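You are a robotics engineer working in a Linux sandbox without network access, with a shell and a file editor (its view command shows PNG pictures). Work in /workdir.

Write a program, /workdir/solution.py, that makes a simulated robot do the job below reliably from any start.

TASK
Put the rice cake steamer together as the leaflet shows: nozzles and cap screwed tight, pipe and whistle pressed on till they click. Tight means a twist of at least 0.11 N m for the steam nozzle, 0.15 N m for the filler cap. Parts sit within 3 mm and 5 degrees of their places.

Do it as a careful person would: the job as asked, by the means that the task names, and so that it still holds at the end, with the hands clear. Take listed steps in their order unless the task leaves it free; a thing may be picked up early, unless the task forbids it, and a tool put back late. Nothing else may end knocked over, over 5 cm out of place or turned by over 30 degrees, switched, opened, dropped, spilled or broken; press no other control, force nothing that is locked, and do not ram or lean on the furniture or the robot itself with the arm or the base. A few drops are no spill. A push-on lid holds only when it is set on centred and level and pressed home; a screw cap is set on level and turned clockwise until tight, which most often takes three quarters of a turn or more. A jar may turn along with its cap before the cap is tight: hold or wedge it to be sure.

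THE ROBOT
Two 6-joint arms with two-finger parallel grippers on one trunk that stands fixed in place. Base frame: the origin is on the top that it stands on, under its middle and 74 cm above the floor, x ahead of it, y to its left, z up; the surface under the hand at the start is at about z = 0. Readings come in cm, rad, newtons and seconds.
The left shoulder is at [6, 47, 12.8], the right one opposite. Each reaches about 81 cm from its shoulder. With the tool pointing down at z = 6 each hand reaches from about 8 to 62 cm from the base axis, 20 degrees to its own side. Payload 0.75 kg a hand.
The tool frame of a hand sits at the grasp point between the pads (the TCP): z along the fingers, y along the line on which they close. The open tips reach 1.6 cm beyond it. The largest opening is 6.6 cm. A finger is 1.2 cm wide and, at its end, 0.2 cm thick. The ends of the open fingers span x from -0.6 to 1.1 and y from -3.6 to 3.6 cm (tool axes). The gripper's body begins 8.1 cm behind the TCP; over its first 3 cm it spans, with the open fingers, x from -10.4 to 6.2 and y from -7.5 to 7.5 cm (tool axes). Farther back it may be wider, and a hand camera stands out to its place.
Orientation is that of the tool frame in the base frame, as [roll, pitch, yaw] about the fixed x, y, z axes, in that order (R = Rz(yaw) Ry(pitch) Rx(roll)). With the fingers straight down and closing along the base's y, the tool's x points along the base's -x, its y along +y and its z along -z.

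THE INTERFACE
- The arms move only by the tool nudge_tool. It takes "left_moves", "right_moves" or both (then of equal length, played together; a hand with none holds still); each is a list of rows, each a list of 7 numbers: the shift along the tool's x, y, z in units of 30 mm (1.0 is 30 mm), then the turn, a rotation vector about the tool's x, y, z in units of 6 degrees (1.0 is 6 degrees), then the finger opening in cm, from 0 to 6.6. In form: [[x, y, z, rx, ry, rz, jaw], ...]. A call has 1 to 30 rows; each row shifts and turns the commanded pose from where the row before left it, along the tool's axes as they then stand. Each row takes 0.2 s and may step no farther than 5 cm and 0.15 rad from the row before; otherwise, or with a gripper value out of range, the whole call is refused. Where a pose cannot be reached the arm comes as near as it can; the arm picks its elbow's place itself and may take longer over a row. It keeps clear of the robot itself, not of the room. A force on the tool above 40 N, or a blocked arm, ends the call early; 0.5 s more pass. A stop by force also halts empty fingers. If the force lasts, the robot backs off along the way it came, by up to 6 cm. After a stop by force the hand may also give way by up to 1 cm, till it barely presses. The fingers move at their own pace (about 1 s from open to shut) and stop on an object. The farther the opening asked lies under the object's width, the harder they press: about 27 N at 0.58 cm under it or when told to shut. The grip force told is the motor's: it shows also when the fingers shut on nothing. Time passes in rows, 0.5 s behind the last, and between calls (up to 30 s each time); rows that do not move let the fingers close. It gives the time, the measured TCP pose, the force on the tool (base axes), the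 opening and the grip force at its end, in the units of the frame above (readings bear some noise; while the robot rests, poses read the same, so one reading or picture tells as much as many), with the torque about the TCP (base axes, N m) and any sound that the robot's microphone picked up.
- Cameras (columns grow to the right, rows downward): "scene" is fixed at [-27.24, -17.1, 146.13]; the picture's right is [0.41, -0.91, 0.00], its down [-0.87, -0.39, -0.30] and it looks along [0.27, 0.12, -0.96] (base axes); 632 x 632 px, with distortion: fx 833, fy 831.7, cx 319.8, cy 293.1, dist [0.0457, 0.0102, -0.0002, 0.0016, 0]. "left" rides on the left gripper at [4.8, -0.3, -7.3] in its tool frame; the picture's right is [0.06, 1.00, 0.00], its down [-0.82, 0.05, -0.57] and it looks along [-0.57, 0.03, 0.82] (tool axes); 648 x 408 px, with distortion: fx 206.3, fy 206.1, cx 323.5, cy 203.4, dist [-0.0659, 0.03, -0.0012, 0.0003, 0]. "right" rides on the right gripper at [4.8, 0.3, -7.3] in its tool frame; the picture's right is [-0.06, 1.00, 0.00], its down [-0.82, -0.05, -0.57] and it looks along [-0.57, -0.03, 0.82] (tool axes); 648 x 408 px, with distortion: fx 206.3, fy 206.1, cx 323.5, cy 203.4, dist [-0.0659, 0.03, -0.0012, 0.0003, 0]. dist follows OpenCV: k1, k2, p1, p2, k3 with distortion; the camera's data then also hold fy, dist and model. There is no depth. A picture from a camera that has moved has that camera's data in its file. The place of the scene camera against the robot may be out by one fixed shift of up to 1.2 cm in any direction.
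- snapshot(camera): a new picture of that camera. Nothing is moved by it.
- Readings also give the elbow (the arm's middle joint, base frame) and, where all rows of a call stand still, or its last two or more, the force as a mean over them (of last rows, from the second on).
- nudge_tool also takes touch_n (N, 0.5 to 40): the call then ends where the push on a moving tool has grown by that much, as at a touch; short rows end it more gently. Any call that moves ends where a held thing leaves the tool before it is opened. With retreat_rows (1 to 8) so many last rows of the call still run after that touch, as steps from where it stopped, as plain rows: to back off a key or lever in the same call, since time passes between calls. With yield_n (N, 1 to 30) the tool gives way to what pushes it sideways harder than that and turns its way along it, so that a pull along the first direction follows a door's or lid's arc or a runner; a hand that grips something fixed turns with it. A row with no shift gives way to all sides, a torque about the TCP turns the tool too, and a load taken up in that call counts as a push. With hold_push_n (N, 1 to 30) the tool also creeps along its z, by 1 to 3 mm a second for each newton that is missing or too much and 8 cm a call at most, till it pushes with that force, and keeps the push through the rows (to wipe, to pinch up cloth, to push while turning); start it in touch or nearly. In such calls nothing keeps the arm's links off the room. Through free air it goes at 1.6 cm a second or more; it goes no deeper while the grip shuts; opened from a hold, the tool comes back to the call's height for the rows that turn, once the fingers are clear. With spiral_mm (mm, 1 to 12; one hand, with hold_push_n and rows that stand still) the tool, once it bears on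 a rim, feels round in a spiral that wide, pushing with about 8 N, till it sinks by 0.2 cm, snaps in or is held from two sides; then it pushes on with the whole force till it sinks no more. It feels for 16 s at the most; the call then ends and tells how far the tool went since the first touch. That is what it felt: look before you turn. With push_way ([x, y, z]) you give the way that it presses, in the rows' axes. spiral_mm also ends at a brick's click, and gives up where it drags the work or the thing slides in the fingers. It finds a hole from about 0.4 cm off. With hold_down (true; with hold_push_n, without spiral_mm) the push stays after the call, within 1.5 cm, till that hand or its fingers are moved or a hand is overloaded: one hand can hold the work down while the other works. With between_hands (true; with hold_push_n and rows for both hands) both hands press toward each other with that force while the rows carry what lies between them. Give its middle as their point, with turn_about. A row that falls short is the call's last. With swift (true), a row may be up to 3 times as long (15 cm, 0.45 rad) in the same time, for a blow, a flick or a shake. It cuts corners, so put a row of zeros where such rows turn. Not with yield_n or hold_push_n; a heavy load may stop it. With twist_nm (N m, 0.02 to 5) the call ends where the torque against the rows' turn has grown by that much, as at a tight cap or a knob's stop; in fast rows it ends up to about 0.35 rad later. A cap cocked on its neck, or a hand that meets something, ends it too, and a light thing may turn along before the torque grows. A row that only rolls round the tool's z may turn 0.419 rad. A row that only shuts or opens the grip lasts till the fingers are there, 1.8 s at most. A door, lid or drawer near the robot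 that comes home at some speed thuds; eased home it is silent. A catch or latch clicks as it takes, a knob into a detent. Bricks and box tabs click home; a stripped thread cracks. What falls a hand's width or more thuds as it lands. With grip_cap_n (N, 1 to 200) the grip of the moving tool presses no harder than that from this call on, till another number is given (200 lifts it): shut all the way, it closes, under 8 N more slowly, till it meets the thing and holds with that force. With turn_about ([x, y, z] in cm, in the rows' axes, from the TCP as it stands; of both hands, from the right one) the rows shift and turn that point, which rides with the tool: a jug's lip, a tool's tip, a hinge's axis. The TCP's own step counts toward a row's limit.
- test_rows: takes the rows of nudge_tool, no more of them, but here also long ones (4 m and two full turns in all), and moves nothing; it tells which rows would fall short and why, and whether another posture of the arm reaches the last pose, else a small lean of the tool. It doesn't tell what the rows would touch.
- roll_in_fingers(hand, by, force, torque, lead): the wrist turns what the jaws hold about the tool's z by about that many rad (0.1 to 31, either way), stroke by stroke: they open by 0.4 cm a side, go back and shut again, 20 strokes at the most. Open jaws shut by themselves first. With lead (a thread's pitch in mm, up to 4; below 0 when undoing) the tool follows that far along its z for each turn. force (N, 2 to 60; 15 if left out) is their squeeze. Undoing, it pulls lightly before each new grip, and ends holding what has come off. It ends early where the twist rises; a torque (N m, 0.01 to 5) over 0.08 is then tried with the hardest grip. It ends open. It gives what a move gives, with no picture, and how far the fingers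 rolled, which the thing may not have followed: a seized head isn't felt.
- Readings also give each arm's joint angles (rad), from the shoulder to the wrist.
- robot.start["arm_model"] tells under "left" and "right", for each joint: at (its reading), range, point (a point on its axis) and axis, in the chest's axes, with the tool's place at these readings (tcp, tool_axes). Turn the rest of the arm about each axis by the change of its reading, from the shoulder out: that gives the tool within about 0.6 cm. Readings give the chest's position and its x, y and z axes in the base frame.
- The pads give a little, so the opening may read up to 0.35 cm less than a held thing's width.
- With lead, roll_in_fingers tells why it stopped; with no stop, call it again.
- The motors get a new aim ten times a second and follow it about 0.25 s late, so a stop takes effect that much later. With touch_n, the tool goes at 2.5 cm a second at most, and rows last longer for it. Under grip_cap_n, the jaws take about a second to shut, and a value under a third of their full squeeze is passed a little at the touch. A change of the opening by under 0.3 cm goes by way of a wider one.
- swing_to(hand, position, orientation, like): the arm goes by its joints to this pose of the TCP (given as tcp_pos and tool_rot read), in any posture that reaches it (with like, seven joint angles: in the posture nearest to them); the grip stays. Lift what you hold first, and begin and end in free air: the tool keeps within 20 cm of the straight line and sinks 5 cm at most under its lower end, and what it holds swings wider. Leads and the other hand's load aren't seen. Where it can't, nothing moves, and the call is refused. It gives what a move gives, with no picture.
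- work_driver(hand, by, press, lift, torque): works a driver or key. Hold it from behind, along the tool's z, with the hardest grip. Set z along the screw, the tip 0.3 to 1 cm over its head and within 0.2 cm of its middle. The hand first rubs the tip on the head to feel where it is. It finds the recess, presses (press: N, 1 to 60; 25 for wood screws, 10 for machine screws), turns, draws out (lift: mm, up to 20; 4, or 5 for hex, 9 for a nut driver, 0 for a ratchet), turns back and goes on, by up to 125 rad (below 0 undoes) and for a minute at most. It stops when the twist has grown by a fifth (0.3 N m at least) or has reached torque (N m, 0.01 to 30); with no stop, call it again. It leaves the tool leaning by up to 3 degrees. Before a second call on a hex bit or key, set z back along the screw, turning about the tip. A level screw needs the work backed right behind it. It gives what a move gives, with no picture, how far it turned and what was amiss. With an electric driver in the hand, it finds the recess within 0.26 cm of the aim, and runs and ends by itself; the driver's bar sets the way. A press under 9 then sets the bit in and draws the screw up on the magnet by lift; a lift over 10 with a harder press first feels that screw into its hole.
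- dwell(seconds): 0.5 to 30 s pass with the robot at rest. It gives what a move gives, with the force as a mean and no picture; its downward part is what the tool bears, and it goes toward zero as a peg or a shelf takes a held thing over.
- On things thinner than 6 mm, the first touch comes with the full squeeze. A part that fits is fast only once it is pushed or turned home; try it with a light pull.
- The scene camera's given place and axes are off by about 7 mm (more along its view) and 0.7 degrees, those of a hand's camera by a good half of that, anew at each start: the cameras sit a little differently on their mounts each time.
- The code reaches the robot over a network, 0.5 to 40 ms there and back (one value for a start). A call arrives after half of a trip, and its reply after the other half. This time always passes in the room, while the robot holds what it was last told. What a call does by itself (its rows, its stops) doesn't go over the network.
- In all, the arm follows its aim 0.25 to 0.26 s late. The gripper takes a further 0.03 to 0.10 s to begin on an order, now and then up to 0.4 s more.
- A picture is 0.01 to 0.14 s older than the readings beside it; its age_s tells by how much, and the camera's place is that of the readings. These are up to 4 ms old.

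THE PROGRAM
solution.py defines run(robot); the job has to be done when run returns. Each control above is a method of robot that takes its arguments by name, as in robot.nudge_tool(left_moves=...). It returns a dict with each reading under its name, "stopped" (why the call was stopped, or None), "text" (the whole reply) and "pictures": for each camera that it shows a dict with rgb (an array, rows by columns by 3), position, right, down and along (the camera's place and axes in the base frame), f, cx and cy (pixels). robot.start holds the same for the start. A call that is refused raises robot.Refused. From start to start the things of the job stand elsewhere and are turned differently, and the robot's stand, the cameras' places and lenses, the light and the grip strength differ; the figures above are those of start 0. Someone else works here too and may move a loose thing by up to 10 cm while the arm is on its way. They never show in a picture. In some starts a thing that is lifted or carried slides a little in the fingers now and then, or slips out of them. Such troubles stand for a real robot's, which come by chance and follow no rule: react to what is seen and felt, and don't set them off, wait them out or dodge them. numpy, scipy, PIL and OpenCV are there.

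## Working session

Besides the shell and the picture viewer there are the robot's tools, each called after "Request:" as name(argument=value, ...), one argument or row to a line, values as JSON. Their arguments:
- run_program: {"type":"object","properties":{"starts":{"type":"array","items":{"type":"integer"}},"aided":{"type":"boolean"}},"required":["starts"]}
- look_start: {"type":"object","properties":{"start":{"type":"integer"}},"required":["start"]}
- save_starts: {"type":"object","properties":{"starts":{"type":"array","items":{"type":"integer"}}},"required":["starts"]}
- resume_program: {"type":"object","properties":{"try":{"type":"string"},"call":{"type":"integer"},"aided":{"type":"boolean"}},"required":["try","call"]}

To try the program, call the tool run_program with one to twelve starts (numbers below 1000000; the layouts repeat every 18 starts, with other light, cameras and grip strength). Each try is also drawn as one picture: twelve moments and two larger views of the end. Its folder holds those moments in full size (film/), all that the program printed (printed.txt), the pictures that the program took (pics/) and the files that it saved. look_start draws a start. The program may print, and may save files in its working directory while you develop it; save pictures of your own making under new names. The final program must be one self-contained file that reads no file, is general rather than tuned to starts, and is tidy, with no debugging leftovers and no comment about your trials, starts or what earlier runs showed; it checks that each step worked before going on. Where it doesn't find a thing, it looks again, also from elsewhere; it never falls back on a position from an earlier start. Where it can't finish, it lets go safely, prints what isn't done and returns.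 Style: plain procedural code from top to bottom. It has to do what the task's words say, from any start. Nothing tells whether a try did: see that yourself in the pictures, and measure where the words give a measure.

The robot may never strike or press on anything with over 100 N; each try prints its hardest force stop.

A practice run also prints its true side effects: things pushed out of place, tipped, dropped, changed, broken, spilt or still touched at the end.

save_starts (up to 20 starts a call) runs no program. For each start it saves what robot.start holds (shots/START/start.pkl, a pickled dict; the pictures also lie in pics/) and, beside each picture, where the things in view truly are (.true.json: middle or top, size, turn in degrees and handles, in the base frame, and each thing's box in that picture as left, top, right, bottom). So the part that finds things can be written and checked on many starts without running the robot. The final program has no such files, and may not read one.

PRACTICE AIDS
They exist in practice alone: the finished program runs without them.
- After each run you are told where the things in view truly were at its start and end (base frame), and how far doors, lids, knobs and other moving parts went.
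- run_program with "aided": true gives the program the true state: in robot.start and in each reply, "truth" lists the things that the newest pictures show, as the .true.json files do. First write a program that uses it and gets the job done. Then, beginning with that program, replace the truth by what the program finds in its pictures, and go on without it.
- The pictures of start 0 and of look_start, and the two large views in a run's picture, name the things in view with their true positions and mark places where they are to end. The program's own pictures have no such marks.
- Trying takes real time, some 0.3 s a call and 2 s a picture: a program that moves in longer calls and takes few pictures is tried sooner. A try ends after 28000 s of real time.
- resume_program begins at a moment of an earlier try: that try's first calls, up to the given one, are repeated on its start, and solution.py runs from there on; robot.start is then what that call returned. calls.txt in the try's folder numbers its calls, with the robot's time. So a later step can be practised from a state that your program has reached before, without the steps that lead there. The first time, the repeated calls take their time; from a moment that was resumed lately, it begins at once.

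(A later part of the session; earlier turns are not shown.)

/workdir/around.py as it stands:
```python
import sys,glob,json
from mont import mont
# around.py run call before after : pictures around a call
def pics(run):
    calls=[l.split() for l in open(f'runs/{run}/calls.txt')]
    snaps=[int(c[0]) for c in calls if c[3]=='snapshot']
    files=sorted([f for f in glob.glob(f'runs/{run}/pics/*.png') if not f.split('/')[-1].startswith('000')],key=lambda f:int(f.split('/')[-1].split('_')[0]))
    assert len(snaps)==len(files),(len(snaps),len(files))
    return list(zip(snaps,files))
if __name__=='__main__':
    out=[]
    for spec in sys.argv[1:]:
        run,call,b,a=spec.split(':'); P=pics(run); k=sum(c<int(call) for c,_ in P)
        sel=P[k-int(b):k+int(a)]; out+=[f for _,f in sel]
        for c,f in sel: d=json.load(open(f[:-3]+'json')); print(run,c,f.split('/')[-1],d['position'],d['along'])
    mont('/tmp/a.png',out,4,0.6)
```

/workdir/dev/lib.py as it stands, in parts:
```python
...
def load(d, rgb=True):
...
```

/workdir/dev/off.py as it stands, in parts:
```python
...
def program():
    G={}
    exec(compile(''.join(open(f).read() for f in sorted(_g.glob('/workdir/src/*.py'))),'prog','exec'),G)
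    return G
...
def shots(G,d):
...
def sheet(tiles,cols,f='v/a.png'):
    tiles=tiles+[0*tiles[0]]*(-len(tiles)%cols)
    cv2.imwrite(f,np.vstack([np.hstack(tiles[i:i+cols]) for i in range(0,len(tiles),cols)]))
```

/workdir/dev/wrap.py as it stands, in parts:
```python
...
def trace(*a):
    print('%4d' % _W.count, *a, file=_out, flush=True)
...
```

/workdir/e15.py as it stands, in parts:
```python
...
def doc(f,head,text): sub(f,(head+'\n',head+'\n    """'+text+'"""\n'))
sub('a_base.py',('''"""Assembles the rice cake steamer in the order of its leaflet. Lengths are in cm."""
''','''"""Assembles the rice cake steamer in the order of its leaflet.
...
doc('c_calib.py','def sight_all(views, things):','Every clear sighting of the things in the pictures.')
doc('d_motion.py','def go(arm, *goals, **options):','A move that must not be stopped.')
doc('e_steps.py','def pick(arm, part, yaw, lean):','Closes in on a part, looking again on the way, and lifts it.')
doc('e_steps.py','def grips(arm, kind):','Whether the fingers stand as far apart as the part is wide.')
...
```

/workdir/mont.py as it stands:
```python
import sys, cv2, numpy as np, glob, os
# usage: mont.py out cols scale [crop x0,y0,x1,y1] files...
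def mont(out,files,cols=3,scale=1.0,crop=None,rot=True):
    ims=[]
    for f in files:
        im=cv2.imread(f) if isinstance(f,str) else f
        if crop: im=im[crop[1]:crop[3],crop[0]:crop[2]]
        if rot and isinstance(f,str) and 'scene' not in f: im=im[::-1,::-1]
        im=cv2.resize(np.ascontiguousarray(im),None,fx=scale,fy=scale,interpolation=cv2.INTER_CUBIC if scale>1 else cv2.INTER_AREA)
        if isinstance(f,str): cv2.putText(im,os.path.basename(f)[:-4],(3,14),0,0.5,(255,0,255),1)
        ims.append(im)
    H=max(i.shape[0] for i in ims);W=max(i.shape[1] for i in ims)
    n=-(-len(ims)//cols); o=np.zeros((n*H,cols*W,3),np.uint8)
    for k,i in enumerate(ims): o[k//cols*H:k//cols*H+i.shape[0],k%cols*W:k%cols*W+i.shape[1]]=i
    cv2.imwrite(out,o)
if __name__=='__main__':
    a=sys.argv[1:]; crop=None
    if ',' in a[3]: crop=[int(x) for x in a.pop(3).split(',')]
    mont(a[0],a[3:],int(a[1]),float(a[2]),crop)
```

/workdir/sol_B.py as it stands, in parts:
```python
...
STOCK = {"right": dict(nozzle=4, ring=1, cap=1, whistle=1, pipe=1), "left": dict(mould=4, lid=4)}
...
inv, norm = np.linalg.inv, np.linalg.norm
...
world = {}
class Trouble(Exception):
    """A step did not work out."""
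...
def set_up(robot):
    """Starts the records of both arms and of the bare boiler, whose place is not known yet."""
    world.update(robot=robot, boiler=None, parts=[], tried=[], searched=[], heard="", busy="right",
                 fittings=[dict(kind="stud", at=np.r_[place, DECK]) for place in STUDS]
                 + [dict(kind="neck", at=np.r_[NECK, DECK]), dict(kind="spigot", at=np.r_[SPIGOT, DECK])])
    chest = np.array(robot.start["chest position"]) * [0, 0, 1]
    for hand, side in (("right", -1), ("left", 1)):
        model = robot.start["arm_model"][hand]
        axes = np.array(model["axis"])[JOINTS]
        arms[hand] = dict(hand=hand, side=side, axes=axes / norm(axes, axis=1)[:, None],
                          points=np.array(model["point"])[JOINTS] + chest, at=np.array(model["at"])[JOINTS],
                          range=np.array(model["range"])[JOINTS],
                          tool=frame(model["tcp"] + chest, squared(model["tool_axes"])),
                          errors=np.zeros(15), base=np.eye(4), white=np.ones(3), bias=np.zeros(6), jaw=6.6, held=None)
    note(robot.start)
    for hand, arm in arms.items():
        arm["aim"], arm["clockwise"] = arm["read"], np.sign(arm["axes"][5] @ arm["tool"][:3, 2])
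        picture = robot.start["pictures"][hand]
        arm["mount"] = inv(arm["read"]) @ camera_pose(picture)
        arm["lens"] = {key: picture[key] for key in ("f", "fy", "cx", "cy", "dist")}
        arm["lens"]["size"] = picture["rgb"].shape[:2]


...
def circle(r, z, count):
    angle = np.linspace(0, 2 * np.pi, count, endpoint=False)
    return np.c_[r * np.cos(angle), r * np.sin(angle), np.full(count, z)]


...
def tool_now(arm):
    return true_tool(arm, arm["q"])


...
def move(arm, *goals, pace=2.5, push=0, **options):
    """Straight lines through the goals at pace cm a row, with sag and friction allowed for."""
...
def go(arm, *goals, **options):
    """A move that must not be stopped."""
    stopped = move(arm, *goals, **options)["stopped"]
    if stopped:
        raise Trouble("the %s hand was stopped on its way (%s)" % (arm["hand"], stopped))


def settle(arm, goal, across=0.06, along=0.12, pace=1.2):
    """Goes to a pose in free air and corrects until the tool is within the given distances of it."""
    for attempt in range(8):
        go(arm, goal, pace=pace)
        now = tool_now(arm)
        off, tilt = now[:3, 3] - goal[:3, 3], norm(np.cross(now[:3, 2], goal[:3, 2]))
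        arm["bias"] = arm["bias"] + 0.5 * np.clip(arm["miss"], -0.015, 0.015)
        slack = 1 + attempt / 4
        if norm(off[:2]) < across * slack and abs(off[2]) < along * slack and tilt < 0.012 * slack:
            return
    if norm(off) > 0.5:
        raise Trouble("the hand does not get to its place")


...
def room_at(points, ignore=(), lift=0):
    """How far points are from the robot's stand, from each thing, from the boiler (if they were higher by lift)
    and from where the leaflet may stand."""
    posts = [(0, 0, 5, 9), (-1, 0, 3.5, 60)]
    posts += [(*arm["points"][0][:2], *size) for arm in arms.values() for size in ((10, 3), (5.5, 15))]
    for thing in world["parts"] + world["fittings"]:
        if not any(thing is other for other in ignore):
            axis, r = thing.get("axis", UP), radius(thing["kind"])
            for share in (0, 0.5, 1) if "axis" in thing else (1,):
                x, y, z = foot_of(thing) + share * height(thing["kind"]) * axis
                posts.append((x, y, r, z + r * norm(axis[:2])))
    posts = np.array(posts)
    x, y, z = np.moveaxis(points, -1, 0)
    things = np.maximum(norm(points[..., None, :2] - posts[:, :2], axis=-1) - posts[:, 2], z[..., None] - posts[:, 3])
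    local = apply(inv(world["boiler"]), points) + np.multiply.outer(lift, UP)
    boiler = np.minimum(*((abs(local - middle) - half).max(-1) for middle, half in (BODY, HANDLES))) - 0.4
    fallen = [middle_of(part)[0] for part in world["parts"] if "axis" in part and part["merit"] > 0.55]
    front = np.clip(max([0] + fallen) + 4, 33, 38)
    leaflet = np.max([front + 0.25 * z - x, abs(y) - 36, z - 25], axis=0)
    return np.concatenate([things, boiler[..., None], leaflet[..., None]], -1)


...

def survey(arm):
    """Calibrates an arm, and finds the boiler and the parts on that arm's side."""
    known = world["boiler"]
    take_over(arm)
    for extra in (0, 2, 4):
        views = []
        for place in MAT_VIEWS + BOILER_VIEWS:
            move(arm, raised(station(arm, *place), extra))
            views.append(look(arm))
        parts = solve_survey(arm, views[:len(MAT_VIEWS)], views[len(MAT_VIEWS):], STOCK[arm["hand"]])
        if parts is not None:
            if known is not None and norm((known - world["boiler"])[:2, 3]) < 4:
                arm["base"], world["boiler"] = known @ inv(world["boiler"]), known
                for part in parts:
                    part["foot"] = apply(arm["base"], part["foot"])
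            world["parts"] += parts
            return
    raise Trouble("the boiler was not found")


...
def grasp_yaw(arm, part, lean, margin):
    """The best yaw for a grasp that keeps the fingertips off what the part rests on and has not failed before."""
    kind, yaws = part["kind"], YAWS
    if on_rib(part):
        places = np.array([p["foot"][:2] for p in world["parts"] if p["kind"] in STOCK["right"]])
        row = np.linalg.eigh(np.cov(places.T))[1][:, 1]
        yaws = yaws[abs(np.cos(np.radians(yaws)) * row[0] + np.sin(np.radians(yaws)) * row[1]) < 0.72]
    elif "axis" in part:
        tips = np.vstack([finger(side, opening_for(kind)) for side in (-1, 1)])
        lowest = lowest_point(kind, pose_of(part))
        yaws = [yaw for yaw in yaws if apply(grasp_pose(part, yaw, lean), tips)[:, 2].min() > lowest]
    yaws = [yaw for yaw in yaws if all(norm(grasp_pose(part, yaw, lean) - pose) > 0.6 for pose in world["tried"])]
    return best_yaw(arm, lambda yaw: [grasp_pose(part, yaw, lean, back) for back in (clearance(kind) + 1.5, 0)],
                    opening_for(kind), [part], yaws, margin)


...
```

View /tmp/a.png

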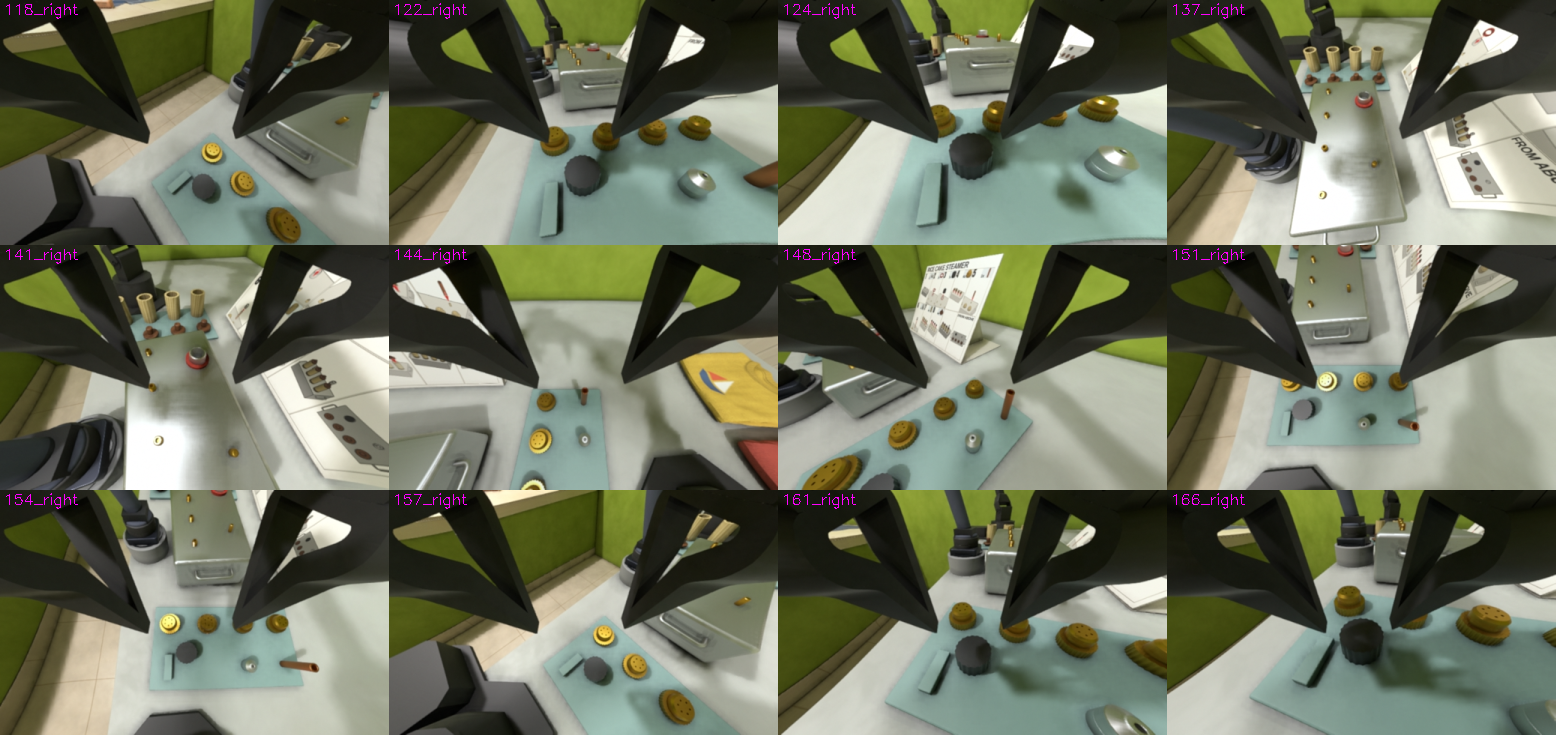

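```bash
cd /workdir && ls runs/*/log.pkl 2>/dev/null | awk -F/ '{print substr($2,1,3)}' | uniq -c; cat dev/logwrap.py; sed -n 1,60p dev/lib.py; cat build.py; df -h /workdir | tail -1
```

```text
      3 003
      1 004
      1 005
      3 006
      8 007
      1 008
      1 009
      1 010
      1 011
      1 012
      1 013
      1 014
      1 015
      1 016
      1 017
      1 018
      1 019
      1 020
      1 021
      1 022
      2 023
      6 024
      1 025
      1 026
      1 027
     12 028
      1 030
      5 031
     12 032
     12 033
      8 034
      4 035
     12 036
     12 037
     12 038
      1 039
      1 040
      1 041
      1 042
      1 043
      1 044
      1 045


# ---- development logging wrapper ----
import pickle as _pk, time as _tm
_run = run
class _Log:
    def __init__(s, robot):
        s._r = robot; s.start = robot.start; s.Refused = robot.Refused; s.log = []
        s._add('start', {}, robot.start)
    def _add(s, name, kw, r):
        d = {k: v for k, v in r.items() if k != 'pictures'}
        d['pictures'] = {c: {k: v for k, v in p.items() if k != 'rgb'} for c, p in (r.get('pictures') or {}).items()}
        s.log.append(dict(call=name, kw=kw, r=d, note=dict(globals().get('NOTE', {})), t=_tm.process_time()))
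    def __getattr__(s, name):
        def f(**kw):
            r = getattr(s._r, name)(**kw)
            s._add(name, kw, r)
            return r
        return f
def run(robot):
    w = _Log(robot)
    globals()['LOG'] = w.log
    try:
        _run(w)
    finally:
        _pk.dump(w.log, open('log.pkl', 'wb'))
import numpy as np, cv2, pickle, glob, json, os, sys
from scipy.spatial.transform import Rotation as Rot
np.set_printoptions(precision=2,suppress=True,linewidth=170)
sys.path.insert(0,'/workdir')
from mont import mont
def load(d, rgb=True):
    d='/workdir/runs/'+d if not d.startswith('/') else d
    log=pickle.load(open(d+'/log.pkl','rb'))
    files={c:sorted(glob.glob(f'{d}/pics/*_{c}.png'),key=lambda f:int(os.path.basename(f).split('_')[0])) for c in('left','right','scene')}
    n={c:0 for c in files}; last=None; shots=[]
    for i,e in enumerate(log):
        if 'clock' in e['r']: last=e['r']
        for c,p in e['r']['pictures'].items():
            p=dict(p); p['file']=files[c][n[c]] if n[c]<len(files[c]) else None; n[c]+=1
            if rgb and p['file']: p['rgb']=cv2.imread(p['file'])[:,:,::-1].copy()
            shots.append(dict(cam=c,pic=p,r=last,i=i,truth=e['r'].get('truth'),note=e['note']))
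    return log,shots
def campose(p):
    R=np.array([p['right'],p['down'],p['along']]).T
    u,_,vt=np.linalg.svd(R)
    return np.array(p['position'],float),u@vt
def proj(p,Xc):
    Xc=np.asarray(Xc,float)
    x=Xc[...,0]/Xc[...,2];y=Xc[...,1]/Xc[...,2];k1,k2,p1,p2,k3=p['dist'];r2=x*x+y*y
    g=1+r2*(k1+r2*(k2+r2*k3))
    return np.stack([p['f']*(x*g+2*p1*x*y+p2*(r2+2*x*x))+p['cx'],p['fy']*(y*g+p1*(r2+2*y*y)+2*p2*x*y)+p['cy']],-1)
def K(p): return np.array([[p['f'],0,p['cx']],[0,p['fy'],p['cy']],[0,0,1]])
def rays(p,uv):
    x=cv2.undistortPointsIter(np.asarray(uv,float).reshape(-1,1,2),K(p),np.array(p['dist'],float),None,None,(3,50,1e-9)).reshape(-1,2)
    return np.c_[x,np.ones(len(x))]
def things(t): return t['things'] if isinstance(t,dict) else t
def fk(m,q,full=False):
    R=np.eye(3);t=np.zeros(3);ax=[];pt=[]
    for j in (0,1,3,4,5,6):
        a=np.array(m['axis'][j],float);a/=np.linalg.norm(a);p=np.array(m['point'][j])
        ax.append(R@a);pt.append(R@p+t+[0,0,12.8])
        Q=Rot.from_rotvec(a*(q[j]-m['at'][j])).as_matrix()
        t=t+R@(p-Q@p);R=R@Q
    u,_,vt=np.linalg.svd(np.array(m['tool_axes']).T)
    o=(R@np.array(m['tcp'])+t+[0,0,12.8],R@u@vt)
    return o+(np.array(ax),np.array(pt)) if full else o
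def pose(r,h):
    return np.array(r[h+'_tcp_pos']), Rot.from_euler('xyz',r[h+'_tool_rot']).as_matrix()
J=[0,1,3,4,5,6]
def ik(m,p,R,q):
    q=np.array(q,float)
    for _ in range(20):
        t,Q,ax,pt=fk(m,q,True)
        e=np.r_[p-t,20*Rot.from_matrix(R@Q.T).as_rotvec()]
        if abs(e).max()<1e-4: break
        A=np.c_[np.cross(ax,t-pt),20*ax].T
        q[J]+=np.linalg.solve(A.T@A+1e-3*np.eye(6),A.T@e)
    return q
# usage: build.py [experiment.py|-] [run_dir state]
import sys,glob,base64,pickle
a=sys.argv[1:]
s=''.join(open(f).read() for f in sorted(glob.glob('/workdir/src/*.py')))
if a and a[0]!='-': s+='\n\n'+open(a[0]).read()
st=None
if len(a)>2:
    b=open(f'/workdir/runs/{a[1]}/state_{a[2]}.pkl','rb').read();st=base64.b64encode(b).decode();print('resume at call',pickle.loads(b)[0])
s+='\n_STATE = %r\n'%st+open('/workdir/dev/wrap.py').read()
compile(s,'s','exec');open('/workdir/solution.py','w').write(s)
/dev/vda        252G   12G   70G  14% /
```

```bash
cd /workdir && cat dev/wrap.py; cat > t90.py <<'E'
import pickle,glob,numpy as np
np.set_printoptions(precision=1,suppress=True,linewidth=170)
d='runs/036_'
f=sorted(glob.glob('runs/037*/log.pkl'))[0]
log=pickle.load(open(f,'rb'))
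print(type(log),len(log))
e=log[100] if isinstance(log,list) else None
print({k:(v if k!='r' else {a:b for a,b in v.items() if a not in('truth','pictures')}) for k,v in e.items()} if e else log.keys())
E
python3 t90.py | cut -c1-2500
```

```text
# ---- development wrapper ----
import pickle as _pk, time as _tm, base64 as _b64
np.set_printoptions(precision=2, suppress=True, linewidth=200)
_CAP = globals().get('_CAP', 1500)
_out = open('trace.txt', 'w')
def trace(*a):
    print('%4d' % _W.count, *a, file=_out, flush=True)
def mark(name):
    _pk.dump((_W.count, arms, {k: v for k, v in world.items() if k != 'robot'}), open('state_%s.pkl' % name, 'wb'))
    trace('== mark', name)
class _Log:
    def __init__(s, robot):
        s._r = robot; s.start = robot.start; s.Refused = robot.Refused; s.log = []; s.count = 0
        s._add('start', {}, robot.start)
    def _add(s, name, kw, r):
        d = {k: v for k, v in r.items() if k != 'pictures'}
        d['pictures'] = {c: {k: v for k, v in p.items() if k != 'rgb'} for c, p in (r.get('pictures') or {}).items()}
        st = _pk.dumps((arms, {k: v for k, v in world.items() if k != 'robot'})) if name == 'snapshot' else None
        s.log.append(dict(call=name, kw=kw, r=d, note={}, n=s.count, state=st, aim={h: (a['aim'].copy()) for h, a in arms.items() if 'aim' in a}))
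    def __getattr__(s, name):
        def f(**kw):
            s.count += 1
            if s.count > _CAP: raise RuntimeError('call cap')
            r = getattr(s._r, name)(**kw)
            s._add(name, kw, r)
            return r
        return f
_run = globals().get('experiment') or run
def run(robot):
    global _W
    _W = _Log(robot)
    if _STATE:
        _W.count, a, w = _pk.loads(_b64.b64decode(_STATE)); arms.update(a); world.update(w, robot=_W)
    t0 = _tm.time()
    try:
        _run(_W)
        trace('END real %.0f cpu %.0f' % (_tm.time() - t0, _tm.process_time()))
    except Exception:
        import traceback
        trace('CRASH', traceback.format_exc()[-400:]); print('CRASH')
    finally:
        _pk.dump(_W.log, open('log.pkl', 'wb'))
<class 'list'> 832
{'call': 'nudge_tool', 'kw': {'right_moves': [[-0.13597264762655517, 0.09658357532251798, -0.35474073938420836, -0.1389452164600295, 0.008281265683612956, 0.0352960796983877, 0.0], [-0.11643013557715337, -0.0037297725307731786, -0.22962519736151313, 0.0008806046887422652, -0.01253353635683814, 0.008271391977888006, 0.0], [-0.14646206716799454, -0.016620309270561573, -0.21514762334156992, 0.02489475544631269, -0.0036118966393050614, 0.04978880155890336, 0.0], [-0.11687948397228115, -0.004432522487078601, -0.22865486114268743, 0.004903991102169539, 0.007953385701627725, 0.0008109303974279413, 0.0], [0.0, 0.0, 0.0, 0.0, 0.0, 0.0, 0.0], [0.05505285900511469, -0.07177669344622888, 0.11199640096332088, 0.10738268411178421, -0.02476580409381189, -0.07985897760373366, 0.0]]}, 'r': {'stopped': None, 'text': "clock: 175.9\nleft_tcp_pos: [23.63, 36.52, 26.17]\nleft_tool_rot: [3.124, -0.007, 2.578]\nleft_contact_force: [-0.4, 0.1, 0.5]\nleft_ft_torque: [0.03, -0.02, 0.0]\nleft_grip_width: 6.59\nleft_grip_force: 0.0\nleft_joint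 angles: [0.553, -0.496, 0.0, 1.929, -0.017, 1.717, -0.014]\nleft_elbow: [-1.71, 51.75, 41.97]\nright_tcp_pos: [11.97, -28.25, 6.36]\nright_tool_rot: [3.14, 0.452, -3.082]\nright_contact_force: [2.1, -2.4, -0.3]\nright_ft_torque: [0.04, 0.06, 0.0]\nright_grip_width: 3.72\nright_grip_force: 18.5\nright_joint angles: [1.719, -0.365, 0.0, 2.606, -0.538, 1.012, 1.974]\nright_elbow: [6.82, -51.87, 43.16]\nright joints allow a turn about the tool's z of: [1.047, -4.887]\nchest position: [-0.01, 0.0, 12.79]\nchest axes: [[1.0, 0.0, 0.0], [0.0, 1.0, 0.0], [0.0, 0.0, 1.0]]", 'clock': 175.9, 'left_tcp_pos': [23.63, 36.52, 26.17], 'left_tool_rot': [3.124, -0.007, 2.578], 'left_contact_force': [-0.4, 0.1, 0.5], 'left_ft_torque': [0.03, -0.02, 0.0], 'left_grip_width': 6.59, 'left_grip_force': 0.0, 'left_joint angles': [0.553, -0.496, 0.0, 1.929, -0.017, 1.717, -0.014], 'left_elbow': [-1.71, 51.75, 41.97], 'right_tcp_pos': [11.97, -28.25, 6.36], 'right_tool_rot': [3.14, 0.452, -3.082], 'right_contact_force': [2.1, -2.4, -0.3], 'right_ft_torque': [0.04, 0.06, 0.0], 'right_grip_width': 3.72, 'right_grip_force': 18.5, 'right_joint angles': [1.719, -0.365, 0.0, 2.606, -0.538, 1.012, 1.974], 'right_elbow': [6.82, -51.87, 43.16], "right joints allow a turn about the tool's z of": [1.047, -4.887], 'chest position': [-0.01, 0.0, 12.79], 'chest axes': [[1.0, 0.0, 0.0], [0.0, 1.0, 0.0], [0.0, 0.0, 1.0]]}, 'note': {}, 'n': 100, 'state': None, 'aim': {'right': array([[ -0
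       [ -0.1,   1. ,   0. , -28. ],
       [ -0.4,   0. ,  -0.9,   6.6],
       [  0. ,   0. ,   0. ,   1. ]]), 'left': array([[-0.8,  0.5,  0. , 23.6],
       [ 0.5,  0.8,  0. , 36.6],
       [-0. ,  0. , -1. , 26.6],
       [ 0. ,  0. ,  0. ,  1. ]])}}
```

```bash
cd /workdir && cat > t90.py <<'E'
import pickle,glob,numpy as np
np.set_printoptions(precision=1,suppress=True,linewidth=170)
rows=[]
for f in sorted(glob.glob('runs/03[678]*/log.pkl')):
    log=pickle.load(open(f,'rb'))
    for e in log:
        if e['call']=='nudge_tool' and len(e['kw'])==1:
            h=list(e['kw'])[0].split('_')[0]; r=e['r']
            rows.append((f.split('/')[1],e['n'],h,r[h+'_contact_force'][2],r[h+'_grip_force']>1,np.linalg.norm(r[h+'_contact_force']),r[h+'_tcp_pos'],r['stopped']))
for held in (False,True):
    F=np.array([r[3] for r in rows if r[4]==held]); print('held',held,len(F),np.percentile(F,[1,50,90,99,99.9,100]))
for r in sorted(rows,key=lambda r:-r[3])[:25]: print(r)
E
python3 t90.py; grep -h unsettled runs/03[3678]*/trace.txt | wc -l; grep unsettled runs/03[3678]*/trace.txt | head -30
```

```text
held False 11194 [-5.4 -0.5  1.7  4.5 18.8 26.1]
held True 5406 [-4.7  0.   3.7 11.9 17.4 35.5]
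('036_start47', 1186, 'right', 35.5, True, np.float64(37.41697475745467), [19.77, 6.69, 13.22], None)
('036_start47', 1185, 'right', 30.9, True, np.float64(34.24937955642408), [19.77, 6.68, 13.23], None)
('036_start47', 1184, 'right', 29.5, True, np.float64(32.78871757175019), [19.77, 6.65, 13.24], None)
('036_start47', 1183, 'right', 27.7, True, np.float64(30.235409704516986), [19.74, 6.63, 13.25], None)
('036_start48', 659, 'right', 26.1, False, np.float64(27.02258314817442), [14.71, 0.33, 11.64], None)
('038_start69', 1134, 'left', 25.6, False, np.float64(29.713969778540196), [12.42, 22.65, 4.8], None)
('036_start47', 652, 'right', 24.6, False, np.float64(32.31067934909447), [20.98, -18.48, 6.82], None)
('036_start48', 662, 'right', 24.5, False, np.float64(25.668268348293385), [14.3, 0.46, 11.48], None)
('036_start47', 1182, 'right', 24.2, True, np.float64(27.713715016215346), [19.75, 6.6, 13.25], None)
('036_start48', 660, 'right', 24.2, False, np.float64(25.194642287597574), [14.41, 0.53, 11.62], None)
('038_start65', 797, 'right', 23.3, False, np.float64(30.455377193526925), [21.38, -2.88, 12.44], None)
('036_start48', 661, 'right', 22.1, False, np.float64(22.577200889392824), [14.38, 0.5, 11.59], None)
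('036_start48', 658, 'right', 21.1, False, np.float64(21.357434302837035), [14.67, 0.3, 11.64], None)
('038_start69', 445, 'right', 20.4, False, np.float64(21.472307747422025), [12.16, -20.77, 2.94], None)
('038_start65', 796, 'right', 19.5, False, np.float64(25.899420842945503), [21.46, -2.88, 12.46], None)
('036_start47', 1054, 'right', 19.4, False, np.float64(32.9795391113945), [18.63, 7.04, 11.5], None)
('036_start47', 651, 'right', 18.9, False, np.float64(24.853772349484494), [20.94, -18.47, 6.88], None)
('038_start69', 444, 'right', 18.6, False, np.float64(18.92643653728826), [12.15, -20.8, 2.95], None)
('036_start47', 1053, 'right', 18.4, False, np.float64(30.730603638718193), [18.64, 7.03, 11.49], None)
('036_start47', 1002, 'right', 18.2, False, np.float64(31.907992729095323), [18.67, 5.83, 11.74], None)
('036_start45', 824, 'left', 17.6, True, np.float64(18.047991578012223), [15.58, 13.41, 16.19], None)
('036_start47', 862, 'right', 17.5, False, np.float64(29.558416737031095), [18.69, 0.89, 12.01], None)
('038_start69', 443, 'right', 17.3, False, np.float64(17.842365314049594), [12.13, -20.84, 2.96], None)
('037_start57', 589, 'right', 17.2, True, np.float64(17.3418568786621), [20.71, -2.62, 13.35], None)
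('036_start43', 688, 'right', 16.8, True, np.float64(17.3738308959193), [20.11, -3.91, 13.04], None)
4
runs/036_start47/trace.txt: 817   unsettled [ 0.41 -0.04  0.34] 0.914315238649559
runs/036_start47/trace.txt:1291   unsettled [-0.22 -0.02 -1.22] 1.2092921086311967
runs/036_start48/trace.txt: 662   unsettled [-0.28  0.29  0.99] 1.7038542962159646
runs/036_start50/trace.txt: 722   unsettled [-0.13  0.22  0.07] 0.28843567675237536
```

```bash
cd /workdir && cat > t91.py <<'E'
import glob,json,sys,numpy as np
from around import pics
from mont import mont
out=[]
for run in ['051_start1207','051_start5531','051_start20418','051_start77773']:
    P=pics(run)
    sel=[f for c,f in P if 'right' in f and json.load(open(f[:-3]+'json'))['position'][2]<17 and json.load(open(f[:-3]+'json'))['position'][1]<-20]
    out+=sel[-4:-1]
print(out)
mont('/tmp/a.png',out,3,0.8)
E
python3 t91.py
```

```text
['runs/051_start1207/pics/561_right.png', 'runs/051_start1207/pics/641_right.png', 'runs/051_start1207/pics/658_right.png', 'runs/051_start5531/pics/518_right.png', 'runs/051_start5531/pics/608_right.png', 'runs/051_start5531/pics/628_right.png', 'runs/051_start20418/pics/572_right.png', 'runs/051_start20418/pics/657_right.png', 'runs/051_start20418/pics/675_right.png', 'runs/051_start77773/pics/545_right.png', 'runs/051_start77773/pics/640_right.png', 'runs/051_start77773/pics/659_right.png']
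```

View /tmp/a.png

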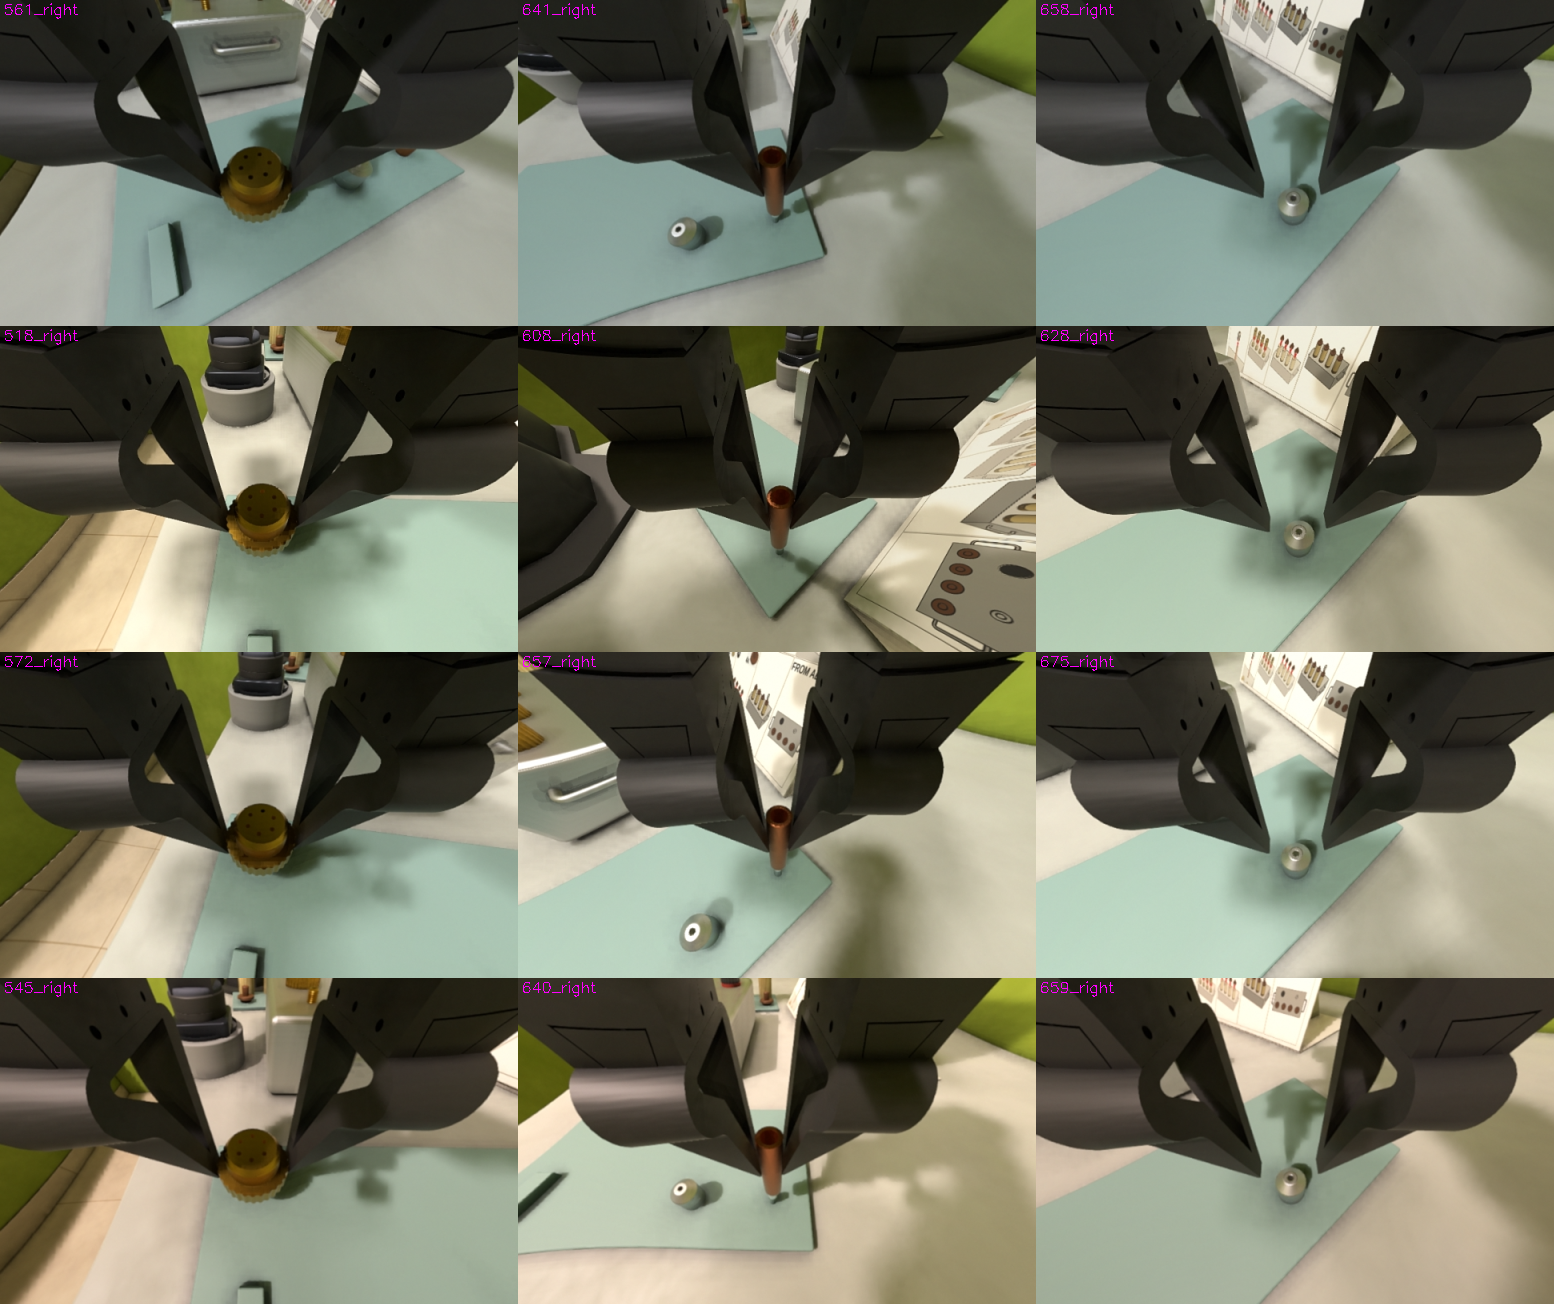

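```bash
cd /workdir && cat > t90.py <<'E'
import pickle,glob,numpy as np
np.set_printoptions(precision=1,suppress=True,linewidth=170)
rows=[]
for f in sorted(glob.glob('runs/03[2378]*/log.pkl')):
    log=pickle.load(open(f,'rb'))
    for e in log:
        if e['call']=='nudge_tool' and len(e['kw'])==1:
            h=list(e['kw'])[0].split('_')[0]; r=e['r']
            rows.append((f.split('/')[1],e['n'],h,r[h+'_contact_force'],r[h+'_grip_force']>1,round(float(np.linalg.norm(r[h+'_contact_force'])),1),r[h+'_tcp_pos']))
for held in (False,True):
    F=np.array([r[5] for r in rows if r[4]==held]); print('held',held,len(F),np.percentile(F,[1,50,90,99,99.9,100]))
for r in sorted((r for r in rows if not r[4]),key=lambda r:-r[5])[:22]: print(*r)
E
python3 t90.py; cat dev/off.py | head -60
```

```text
held False 12451 [ 0.5  2.5  6.  10.6 17.3 30.5]
held True 7403 [ 0.5  3.7 10.1 14.5 17.4 21.7]
038_start65 797 right [19.2, -4.0, 23.3] False 30.5 [21.38, -2.88, 12.44]
038_start69 1134 left [-1.6, 15.0, 25.6] False 29.7 [12.42, 22.65, 4.8]
038_start65 796 right [16.2, -5.3, 19.5] False 25.9 [21.46, -2.88, 12.46]
038_start69 445 right [0.1, -6.7, 20.4] False 21.5 [12.16, -20.77, 2.94]
038_start69 1133 left [-1.7, 12.4, 16.1] False 20.4 [12.43, 22.69, 4.81]
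038_start65 795 right [11.6, -6.1, 15.3] False 20.1 [21.52, -2.91, 12.44]
038_start69 1029 left [1.4, 8.8, 16.8] False 19.0 [12.79, 22.24, 4.5]
038_start69 444 right [0.0, -3.5, 18.6] False 18.9 [12.15, -20.8, 2.95]
038_start65 794 right [11.9, -4.5, 13.8] False 18.8 [21.54, -3.02, 12.47]
038_start69 1030 left [2.3, 7.3, 16.5] False 18.2 [12.76, 22.26, 4.5]
038_start69 1208 left [-1.7, 6.9, 16.4] False 17.9 [12.76, 22.4, 4.74]
038_start69 443 right [1.5, -4.1, 17.3] False 17.8 [12.13, -20.84, 2.96]
033_start26 704 left [-0.2, 10.0, 14.4] False 17.5 [10.11, 24.74, 4.9]
038_start65 728 left [-1.8, 14.8, -8.1] False 17.0 [13.75, -6.32, 26.82]
038_start65 793 right [11.1, -4.6, 9.9] False 15.6 [21.55, -3.05, 12.49]
038_start69 84 right [-2.6, -13.9, -6.3] False 15.5 [22.09, 10.55, 15.03]
038_start69 1249 left [-1.8, 5.0, 14.0] False 15.0 [12.81, 22.32, 4.75]
038_start76 964 left [-0.9, 13.2, -6.7] False 14.8 [13.07, -8.17, 23.01]
037_start62 705 right [-4.1, -12.5, -5.8] False 14.4 [17.15, 0.6, 22.68]
038_start69 1104 left [-2.9, 12.2, -7.0] False 14.4 [16.75, 4.2, 25.98]
038_start65 847 right [0.0, -12.6, 6.7] False 14.3 [17.33, -3.46, 10.91]
038_start69 442 right [0.5, -1.1, 14.0] False 14.1 [12.14, -20.88, 2.96]
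from dev.lib import *
import glob as _g
def program():
    G={}
    exec(compile(''.join(open(f).read() for f in sorted(_g.glob('/workdir/src/*.py'))),'prog','exec'),G)
    return G
def views_of(G,d):
    log,sh=load(d)
    class R: start=log[0]['r']
    G['arms'].clear();G['set_up'](R);V={'left':[],'right':[]}
    for s in sh[3:]:
        if s['cam']=='scene': continue
        a=G['arms'][s['cam']];G['note'](s['r']);v=dict(s['pic'])
        v.update(q=G['inverse'](a,G['camera_pose'](v)@np.linalg.inv(a['mount']),a['q']),width=a['width'],note=s['note'],i=s['i'],truth=s['truth']);V[s['cam']].append(v)
    return log,V
def draw(G,v,items,im=None,k=2):
    if im is None: im=cv2.resize(v['rgb'][:,:,::-1],None,fx=k,fy=k,interpolation=cv2.INTER_CUBIC)
    for kind,T,col in items:
        if np.ndim(T)==1: T=G['frame'](T)
        for p in G['contour'](v,kind,T)[1]: cv2.circle(im,tuple(np.clip((p+.5)*k,-999,9999).astype(int).tolist()),1 if k>3 else 0,col,-1)
    return im
def shots(G,d):
    "yields (n, arm, view) with the program's state restored as it was at each snapshot"
    import pickle
    log,sh=load(d)
    for s in sh:
        e=log[s['i']]
        if e['call']!='snapshot' or s['cam']=='scene': continue
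        a,w=pickle.loads(e['state']);G['arms'].clear();G['arms'].update(a);G['world'].clear();G['world'].update(w)
        arm=a[s['cam']];v=dict(s['pic'])
        arm.setdefault('lens',dict({k:v[k] for k in('f','fy','cx','cy','dist')},size=v['rgb'].shape[:2]))
        v.update(q=G['inverse'](arm,G['camera_pose'](v)@np.linalg.inv(arm['mount']),arm['q']),width=arm['width'],truth=s['truth'],file=s.get('file'))
        yield e['n'],arm,G['develop'](arm,v)
def shot(G,d,n):
    for k,arm,v in shots(G,d):
        if k==n: return arm,v
def tile(G,v,kind,pose,size=380,label=''):
    if np.ndim(pose)==1: pose=G['frame'](pose)
    uv=G['contour'](v,kind,pose)[1];c=(uv.min(0)+uv.max(0))/2;h=max(np.ptp(uv,axis=0).max()*.62,10);k=size/(2*h)
    M=np.array([[-k,0,size/2+k*c[0]],[0,-k,size/2+k*c[1]]])
    im=cv2.warpAffine(np.ascontiguousarray(v['rgb'][:,:,::-1]),M,(size,size),flags=cv2.INTER_CUBIC)
    im=(255*(im/255)**.75).astype(np.uint8)
    for p in uv@M[:,:2].T+M[:,2]: cv2.circle(im,(int(p[0]),int(p[1])),1,(0,255,0),-1)
    cv2.putText(im,label,(3,14),0,.5,(255,0,255),1);return im
def sheet(tiles,cols,f='v/a.png'):
    tiles=tiles+[0*tiles[0]]*(-len(tiles)%cols)
    cv2.imwrite(f,np.vstack([np.hstack(tiles[i:i+cols]) for i in range(0,len(tiles),cols)]))
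```

```bash
cd /workdir && rm -rf src_v8 && cp -r src src_v8 && cat > /tmp/ed1.py <<'E'
import sys; sys.path.insert(0,'/workdir')
from dev.ed import *
sub('a_base.py',
 ('world.update(robot=robot, boiler=None, parts=[], tried=[], searched=[], heard="", busy="right",',
  'world.update(robot=robot, boiler=None, parts=[], holders=[], tried=[], searched=[], heard="", busy="right",'))
sub('d_motion.py',
 ('''    stopped = move(arm, *goals, **options)["stopped"]
    if stopped:
        raise Trouble("the %s hand was stopped on its way (%s)" % (arm["hand"], stopped))
''','''    reply = move(arm, *goals, **options)
    if reply["stopped"]:
        raise Trouble("the %s hand was stopped on its way (%s)" % (arm["hand"], reply["stopped"]))
    return reply
'''),
 ('''    """Goes to a pose in free air and corrects until the tool is within the given distances of it."""
    for attempt in range(8):
        go(arm, goal, pace=pace)
        now = tool_now(arm)
        off, tilt = now[:3, 3] - goal[:3, 3], norm(np.cross(now[:3, 2], goal[:3, 2]))
''','''    """Goes to a pose in free air and corrects until the tool is within the given distances of it.
    A hand that has come down on something pushes no further."""
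    bias = arm["bias"]
    for attempt in range(8):
        borne = go(arm, goal, pace=pace)[arm["hand"] + "_contact_force"][2]
        now = tool_now(arm)
        off, tilt = now[:3, 3] - goal[:3, 3], norm(np.cross(now[:3, 2], goal[:3, 2]))
        if borne > 15:
            trace("  BORNE", borne, attempt)
            arm["bias"] = bias
            break
'''),
 ('''    """How far points are from the robot's stand, from each thing, from the boiler (if they were higher by lift)
    and from where the leaflet may stand."""
''','''    """How far points are from the robot's stand, from each thing and its holder, from the boiler (if they were
    higher by lift) and from where the leaflet may stand."""
'''),
 ('''    for thing in world["parts"] + world["fittings"]:
        if not any(thing is other for other in ignore):
            axis, r''','''    posts += [post for part, post in world["holders"] if not any(part is other for other in ignore)]
    for thing in world["parts"] + world["fittings"]:
        if not any(thing is other for other in ignore):
            axis, r'''))
sub('e_steps.py',
 ('''def survey(arm):
''','''def row_direction():
    """The direction along which the parts on the right mat are laid out."""
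    places = np.array([part["foot"][:2] for part in world["parts"] if part["kind"] in STOCK["right"]])
    return np.linalg.eigh(np.cov(places.T))[1][:, 1]


def holder(part):
    """The rib under the ring or the peg in the pipe, which stay on the mat, as posts (x, y, radius, top)."""
    place = part["foot"][:2]
    if part["kind"] == "ring":
        return [(*(place + along * row_direction()[::-1] * [1, -1]), 0.7, 2.1) for along in (-1.8, -0.6, 0.6, 1.8)]
    return [(*place, 0.5, 3.3)] * (part["kind"] == "pipe")


def survey(arm):
'''),
 ('''            world["parts"] += parts
            trace("survey"''','''            world["parts"] += parts
            world["holders"] += [(part, post) for part in parts for post in holder(part)]
            trace("survey"'''),
 ('''        places = np.array([p["foot"][:2] for p in world["parts"] if p["kind"] in STOCK["right"]])
        row = np.linalg.eigh(np.cov(places.T))[1][:, 1]
        yaws = yaws[abs(np.cos(np.radians(yaws)) * row[0] + np.sin(np.radians(yaws)) * row[1]) < 0.72]
''','''        yaws = yaws[abs(row_direction() @ [np.cos(np.radians(yaws)), np.sin(np.radians(yaws))]) < 0.72]
'''))
E
python3 /tmp/ed1.py && python3 final.py /tmp/sol_C.py && diff sol_B.py /tmp/sol_C.py
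cat > t92.py <<'E'
from dev.off import *
G=program(); T=[]
for d in ['037_start53','037_start57','037_start60','033_start26']:
    H=None; got=[]
    for n,arm,v in shots(G,d):
        W=G['world']
        if H is None and any(p['kind']=='ring' for p in W['parts']): H=[post for p in W['parts'] for post in G['holder'](p)]
        if H and arm['hand']=='right' and v['eye'][2,3]<17 and v['eye'][1,3]<-20: got.append((n,v))
    for (n,v),P in ((got[3],H),(got[-2],H)):
        rib=[h for h in H if h[3]<3]; peg=[h for h in H if h[3]>3]
        im=cv2.resize(v['rgb'][:,:,::-1],None,fx=1.2,fy=1.2)
        for x,y,r,z in H:
            for zz,col in((z,(0,0,255)),(0.8 if z>3 else 1.65,(255,0,0))):
                for p in G['pixels'](v,G['circle'](r,zz,16)+[x,y,0]): cv2.circle(im,tuple(np.clip((p+.5)*1.2,-999,9999).astype(int).tolist()),1,col,-1)
        T.append(im[::-1,::-1].copy())
sheet(T,2,'/tmp/a.png')
E
python3 t92.py
```

```text
1674 lines; over 120: []
216c216
<     world.update(robot=robot, boiler=None, parts=[], tried=[], searched=[], heard="", busy="right",
---
>     world.update(robot=robot, boiler=None, parts=[], holders=[], tried=[], searched=[], heard="", busy="right",
792,794c792,795
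<     stopped = move(arm, *goals, **options)["stopped"]
<     if stopped:
<         raise Trouble("the %s hand was stopped on its way (%s)" % (arm["hand"], stopped))
---
>     reply = move(arm, *goals, **options)
>     if reply["stopped"]:
>         raise Trouble("the %s hand was stopped on its way (%s)" % (arm["hand"], reply["stopped"]))
>     return reply
798c799,801
<     """Goes to a pose in free air and corrects until the tool is within the given distances of it."""
---
>     """Goes to a pose in free air and corrects until the tool is within the given distances of it.
>     A hand that has come down on something pushes no further."""
>     bias = arm["bias"]
800c803
<         go(arm, goal, pace=pace)
---
>         borne = go(arm, goal, pace=pace)[arm["hand"] + "_contact_force"][2]
802a806,808
>         if borne > 15:
>             arm["bias"] = bias
>             break
835,836c841,842
<     """How far points are from the robot's stand, from each thing, from the boiler (if they were higher by lift)
<     and from where the leaflet may stand."""
---
>     """How far points are from the robot's stand, from each thing and its holder, from the boiler (if they were
>     higher by lift) and from where the leaflet may stand."""
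838a845
>     posts += [post for part, post in world["holders"] if not any(part is other for other in ignore)]
950a958,971
> def row_direction():
>     """The direction along which the parts on the right mat are laid out."""
>     places = np.array([part["foot"][:2] for part in world["parts"] if part["kind"] in STOCK["right"]])
>     return np.linalg.eigh(np.cov(places.T))[1][:, 1]
> 
> 
> def holder(part):
>     """The rib under the ring or the peg in the pipe, which stay on the mat, as posts (x, y, radius, top)."""
>     place = part["foot"][:2]
>     if part["kind"] == "ring":
>         return [(*(place + along * row_direction()[::-1] * [1, -1]), 0.7, 2.1) for along in (-1.8, -0.6, 0.6, 1.8)]
>     return [(*place, 0.5, 3.3)] * (part["kind"] == "pipe")
> 
> 
966a988
>             world["holders"] += [(part, post) for part in parts for post in holder(part)]
1136,1138c1158
<         places = np.array([p["foot"][:2] for p in world["parts"] if p["kind"] in STOCK["right"]])
<         row = np.linalg.eigh(np.cov(places.T))[1][:, 1]
<         yaws = yaws[abs(np.cos(np.radians(yaws)) * row[0] + np.sin(np.radians(yaws)) * row[1]) < 0.72]
---
>         yaws = yaws[abs(row_direction() @ [np.cos(np.radians(yaws)), np.sin(np.radians(yaws))]) < 0.72]Traceback (most recent call last):
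  File "/workdir/t92.py", line 5, in <module>
    for n,arm,v in shots(G,d):
                   ~~~~~^^^^^
  File "/workdir/dev/off.py", line 25, in shots
    log,sh=load(d)
           ~~~~^^^
  File "/workdir/dev/lib.py", line 8, in load
    log=pickle.load(open(d+'/log.pkl','rb'))
                    ~~~~^^^^^^^^^^^^^^^^^^^
FileNotFoundError: [Errno 2] No such file or directory: '/workdir/runs/037_start53/log.pkl'
```

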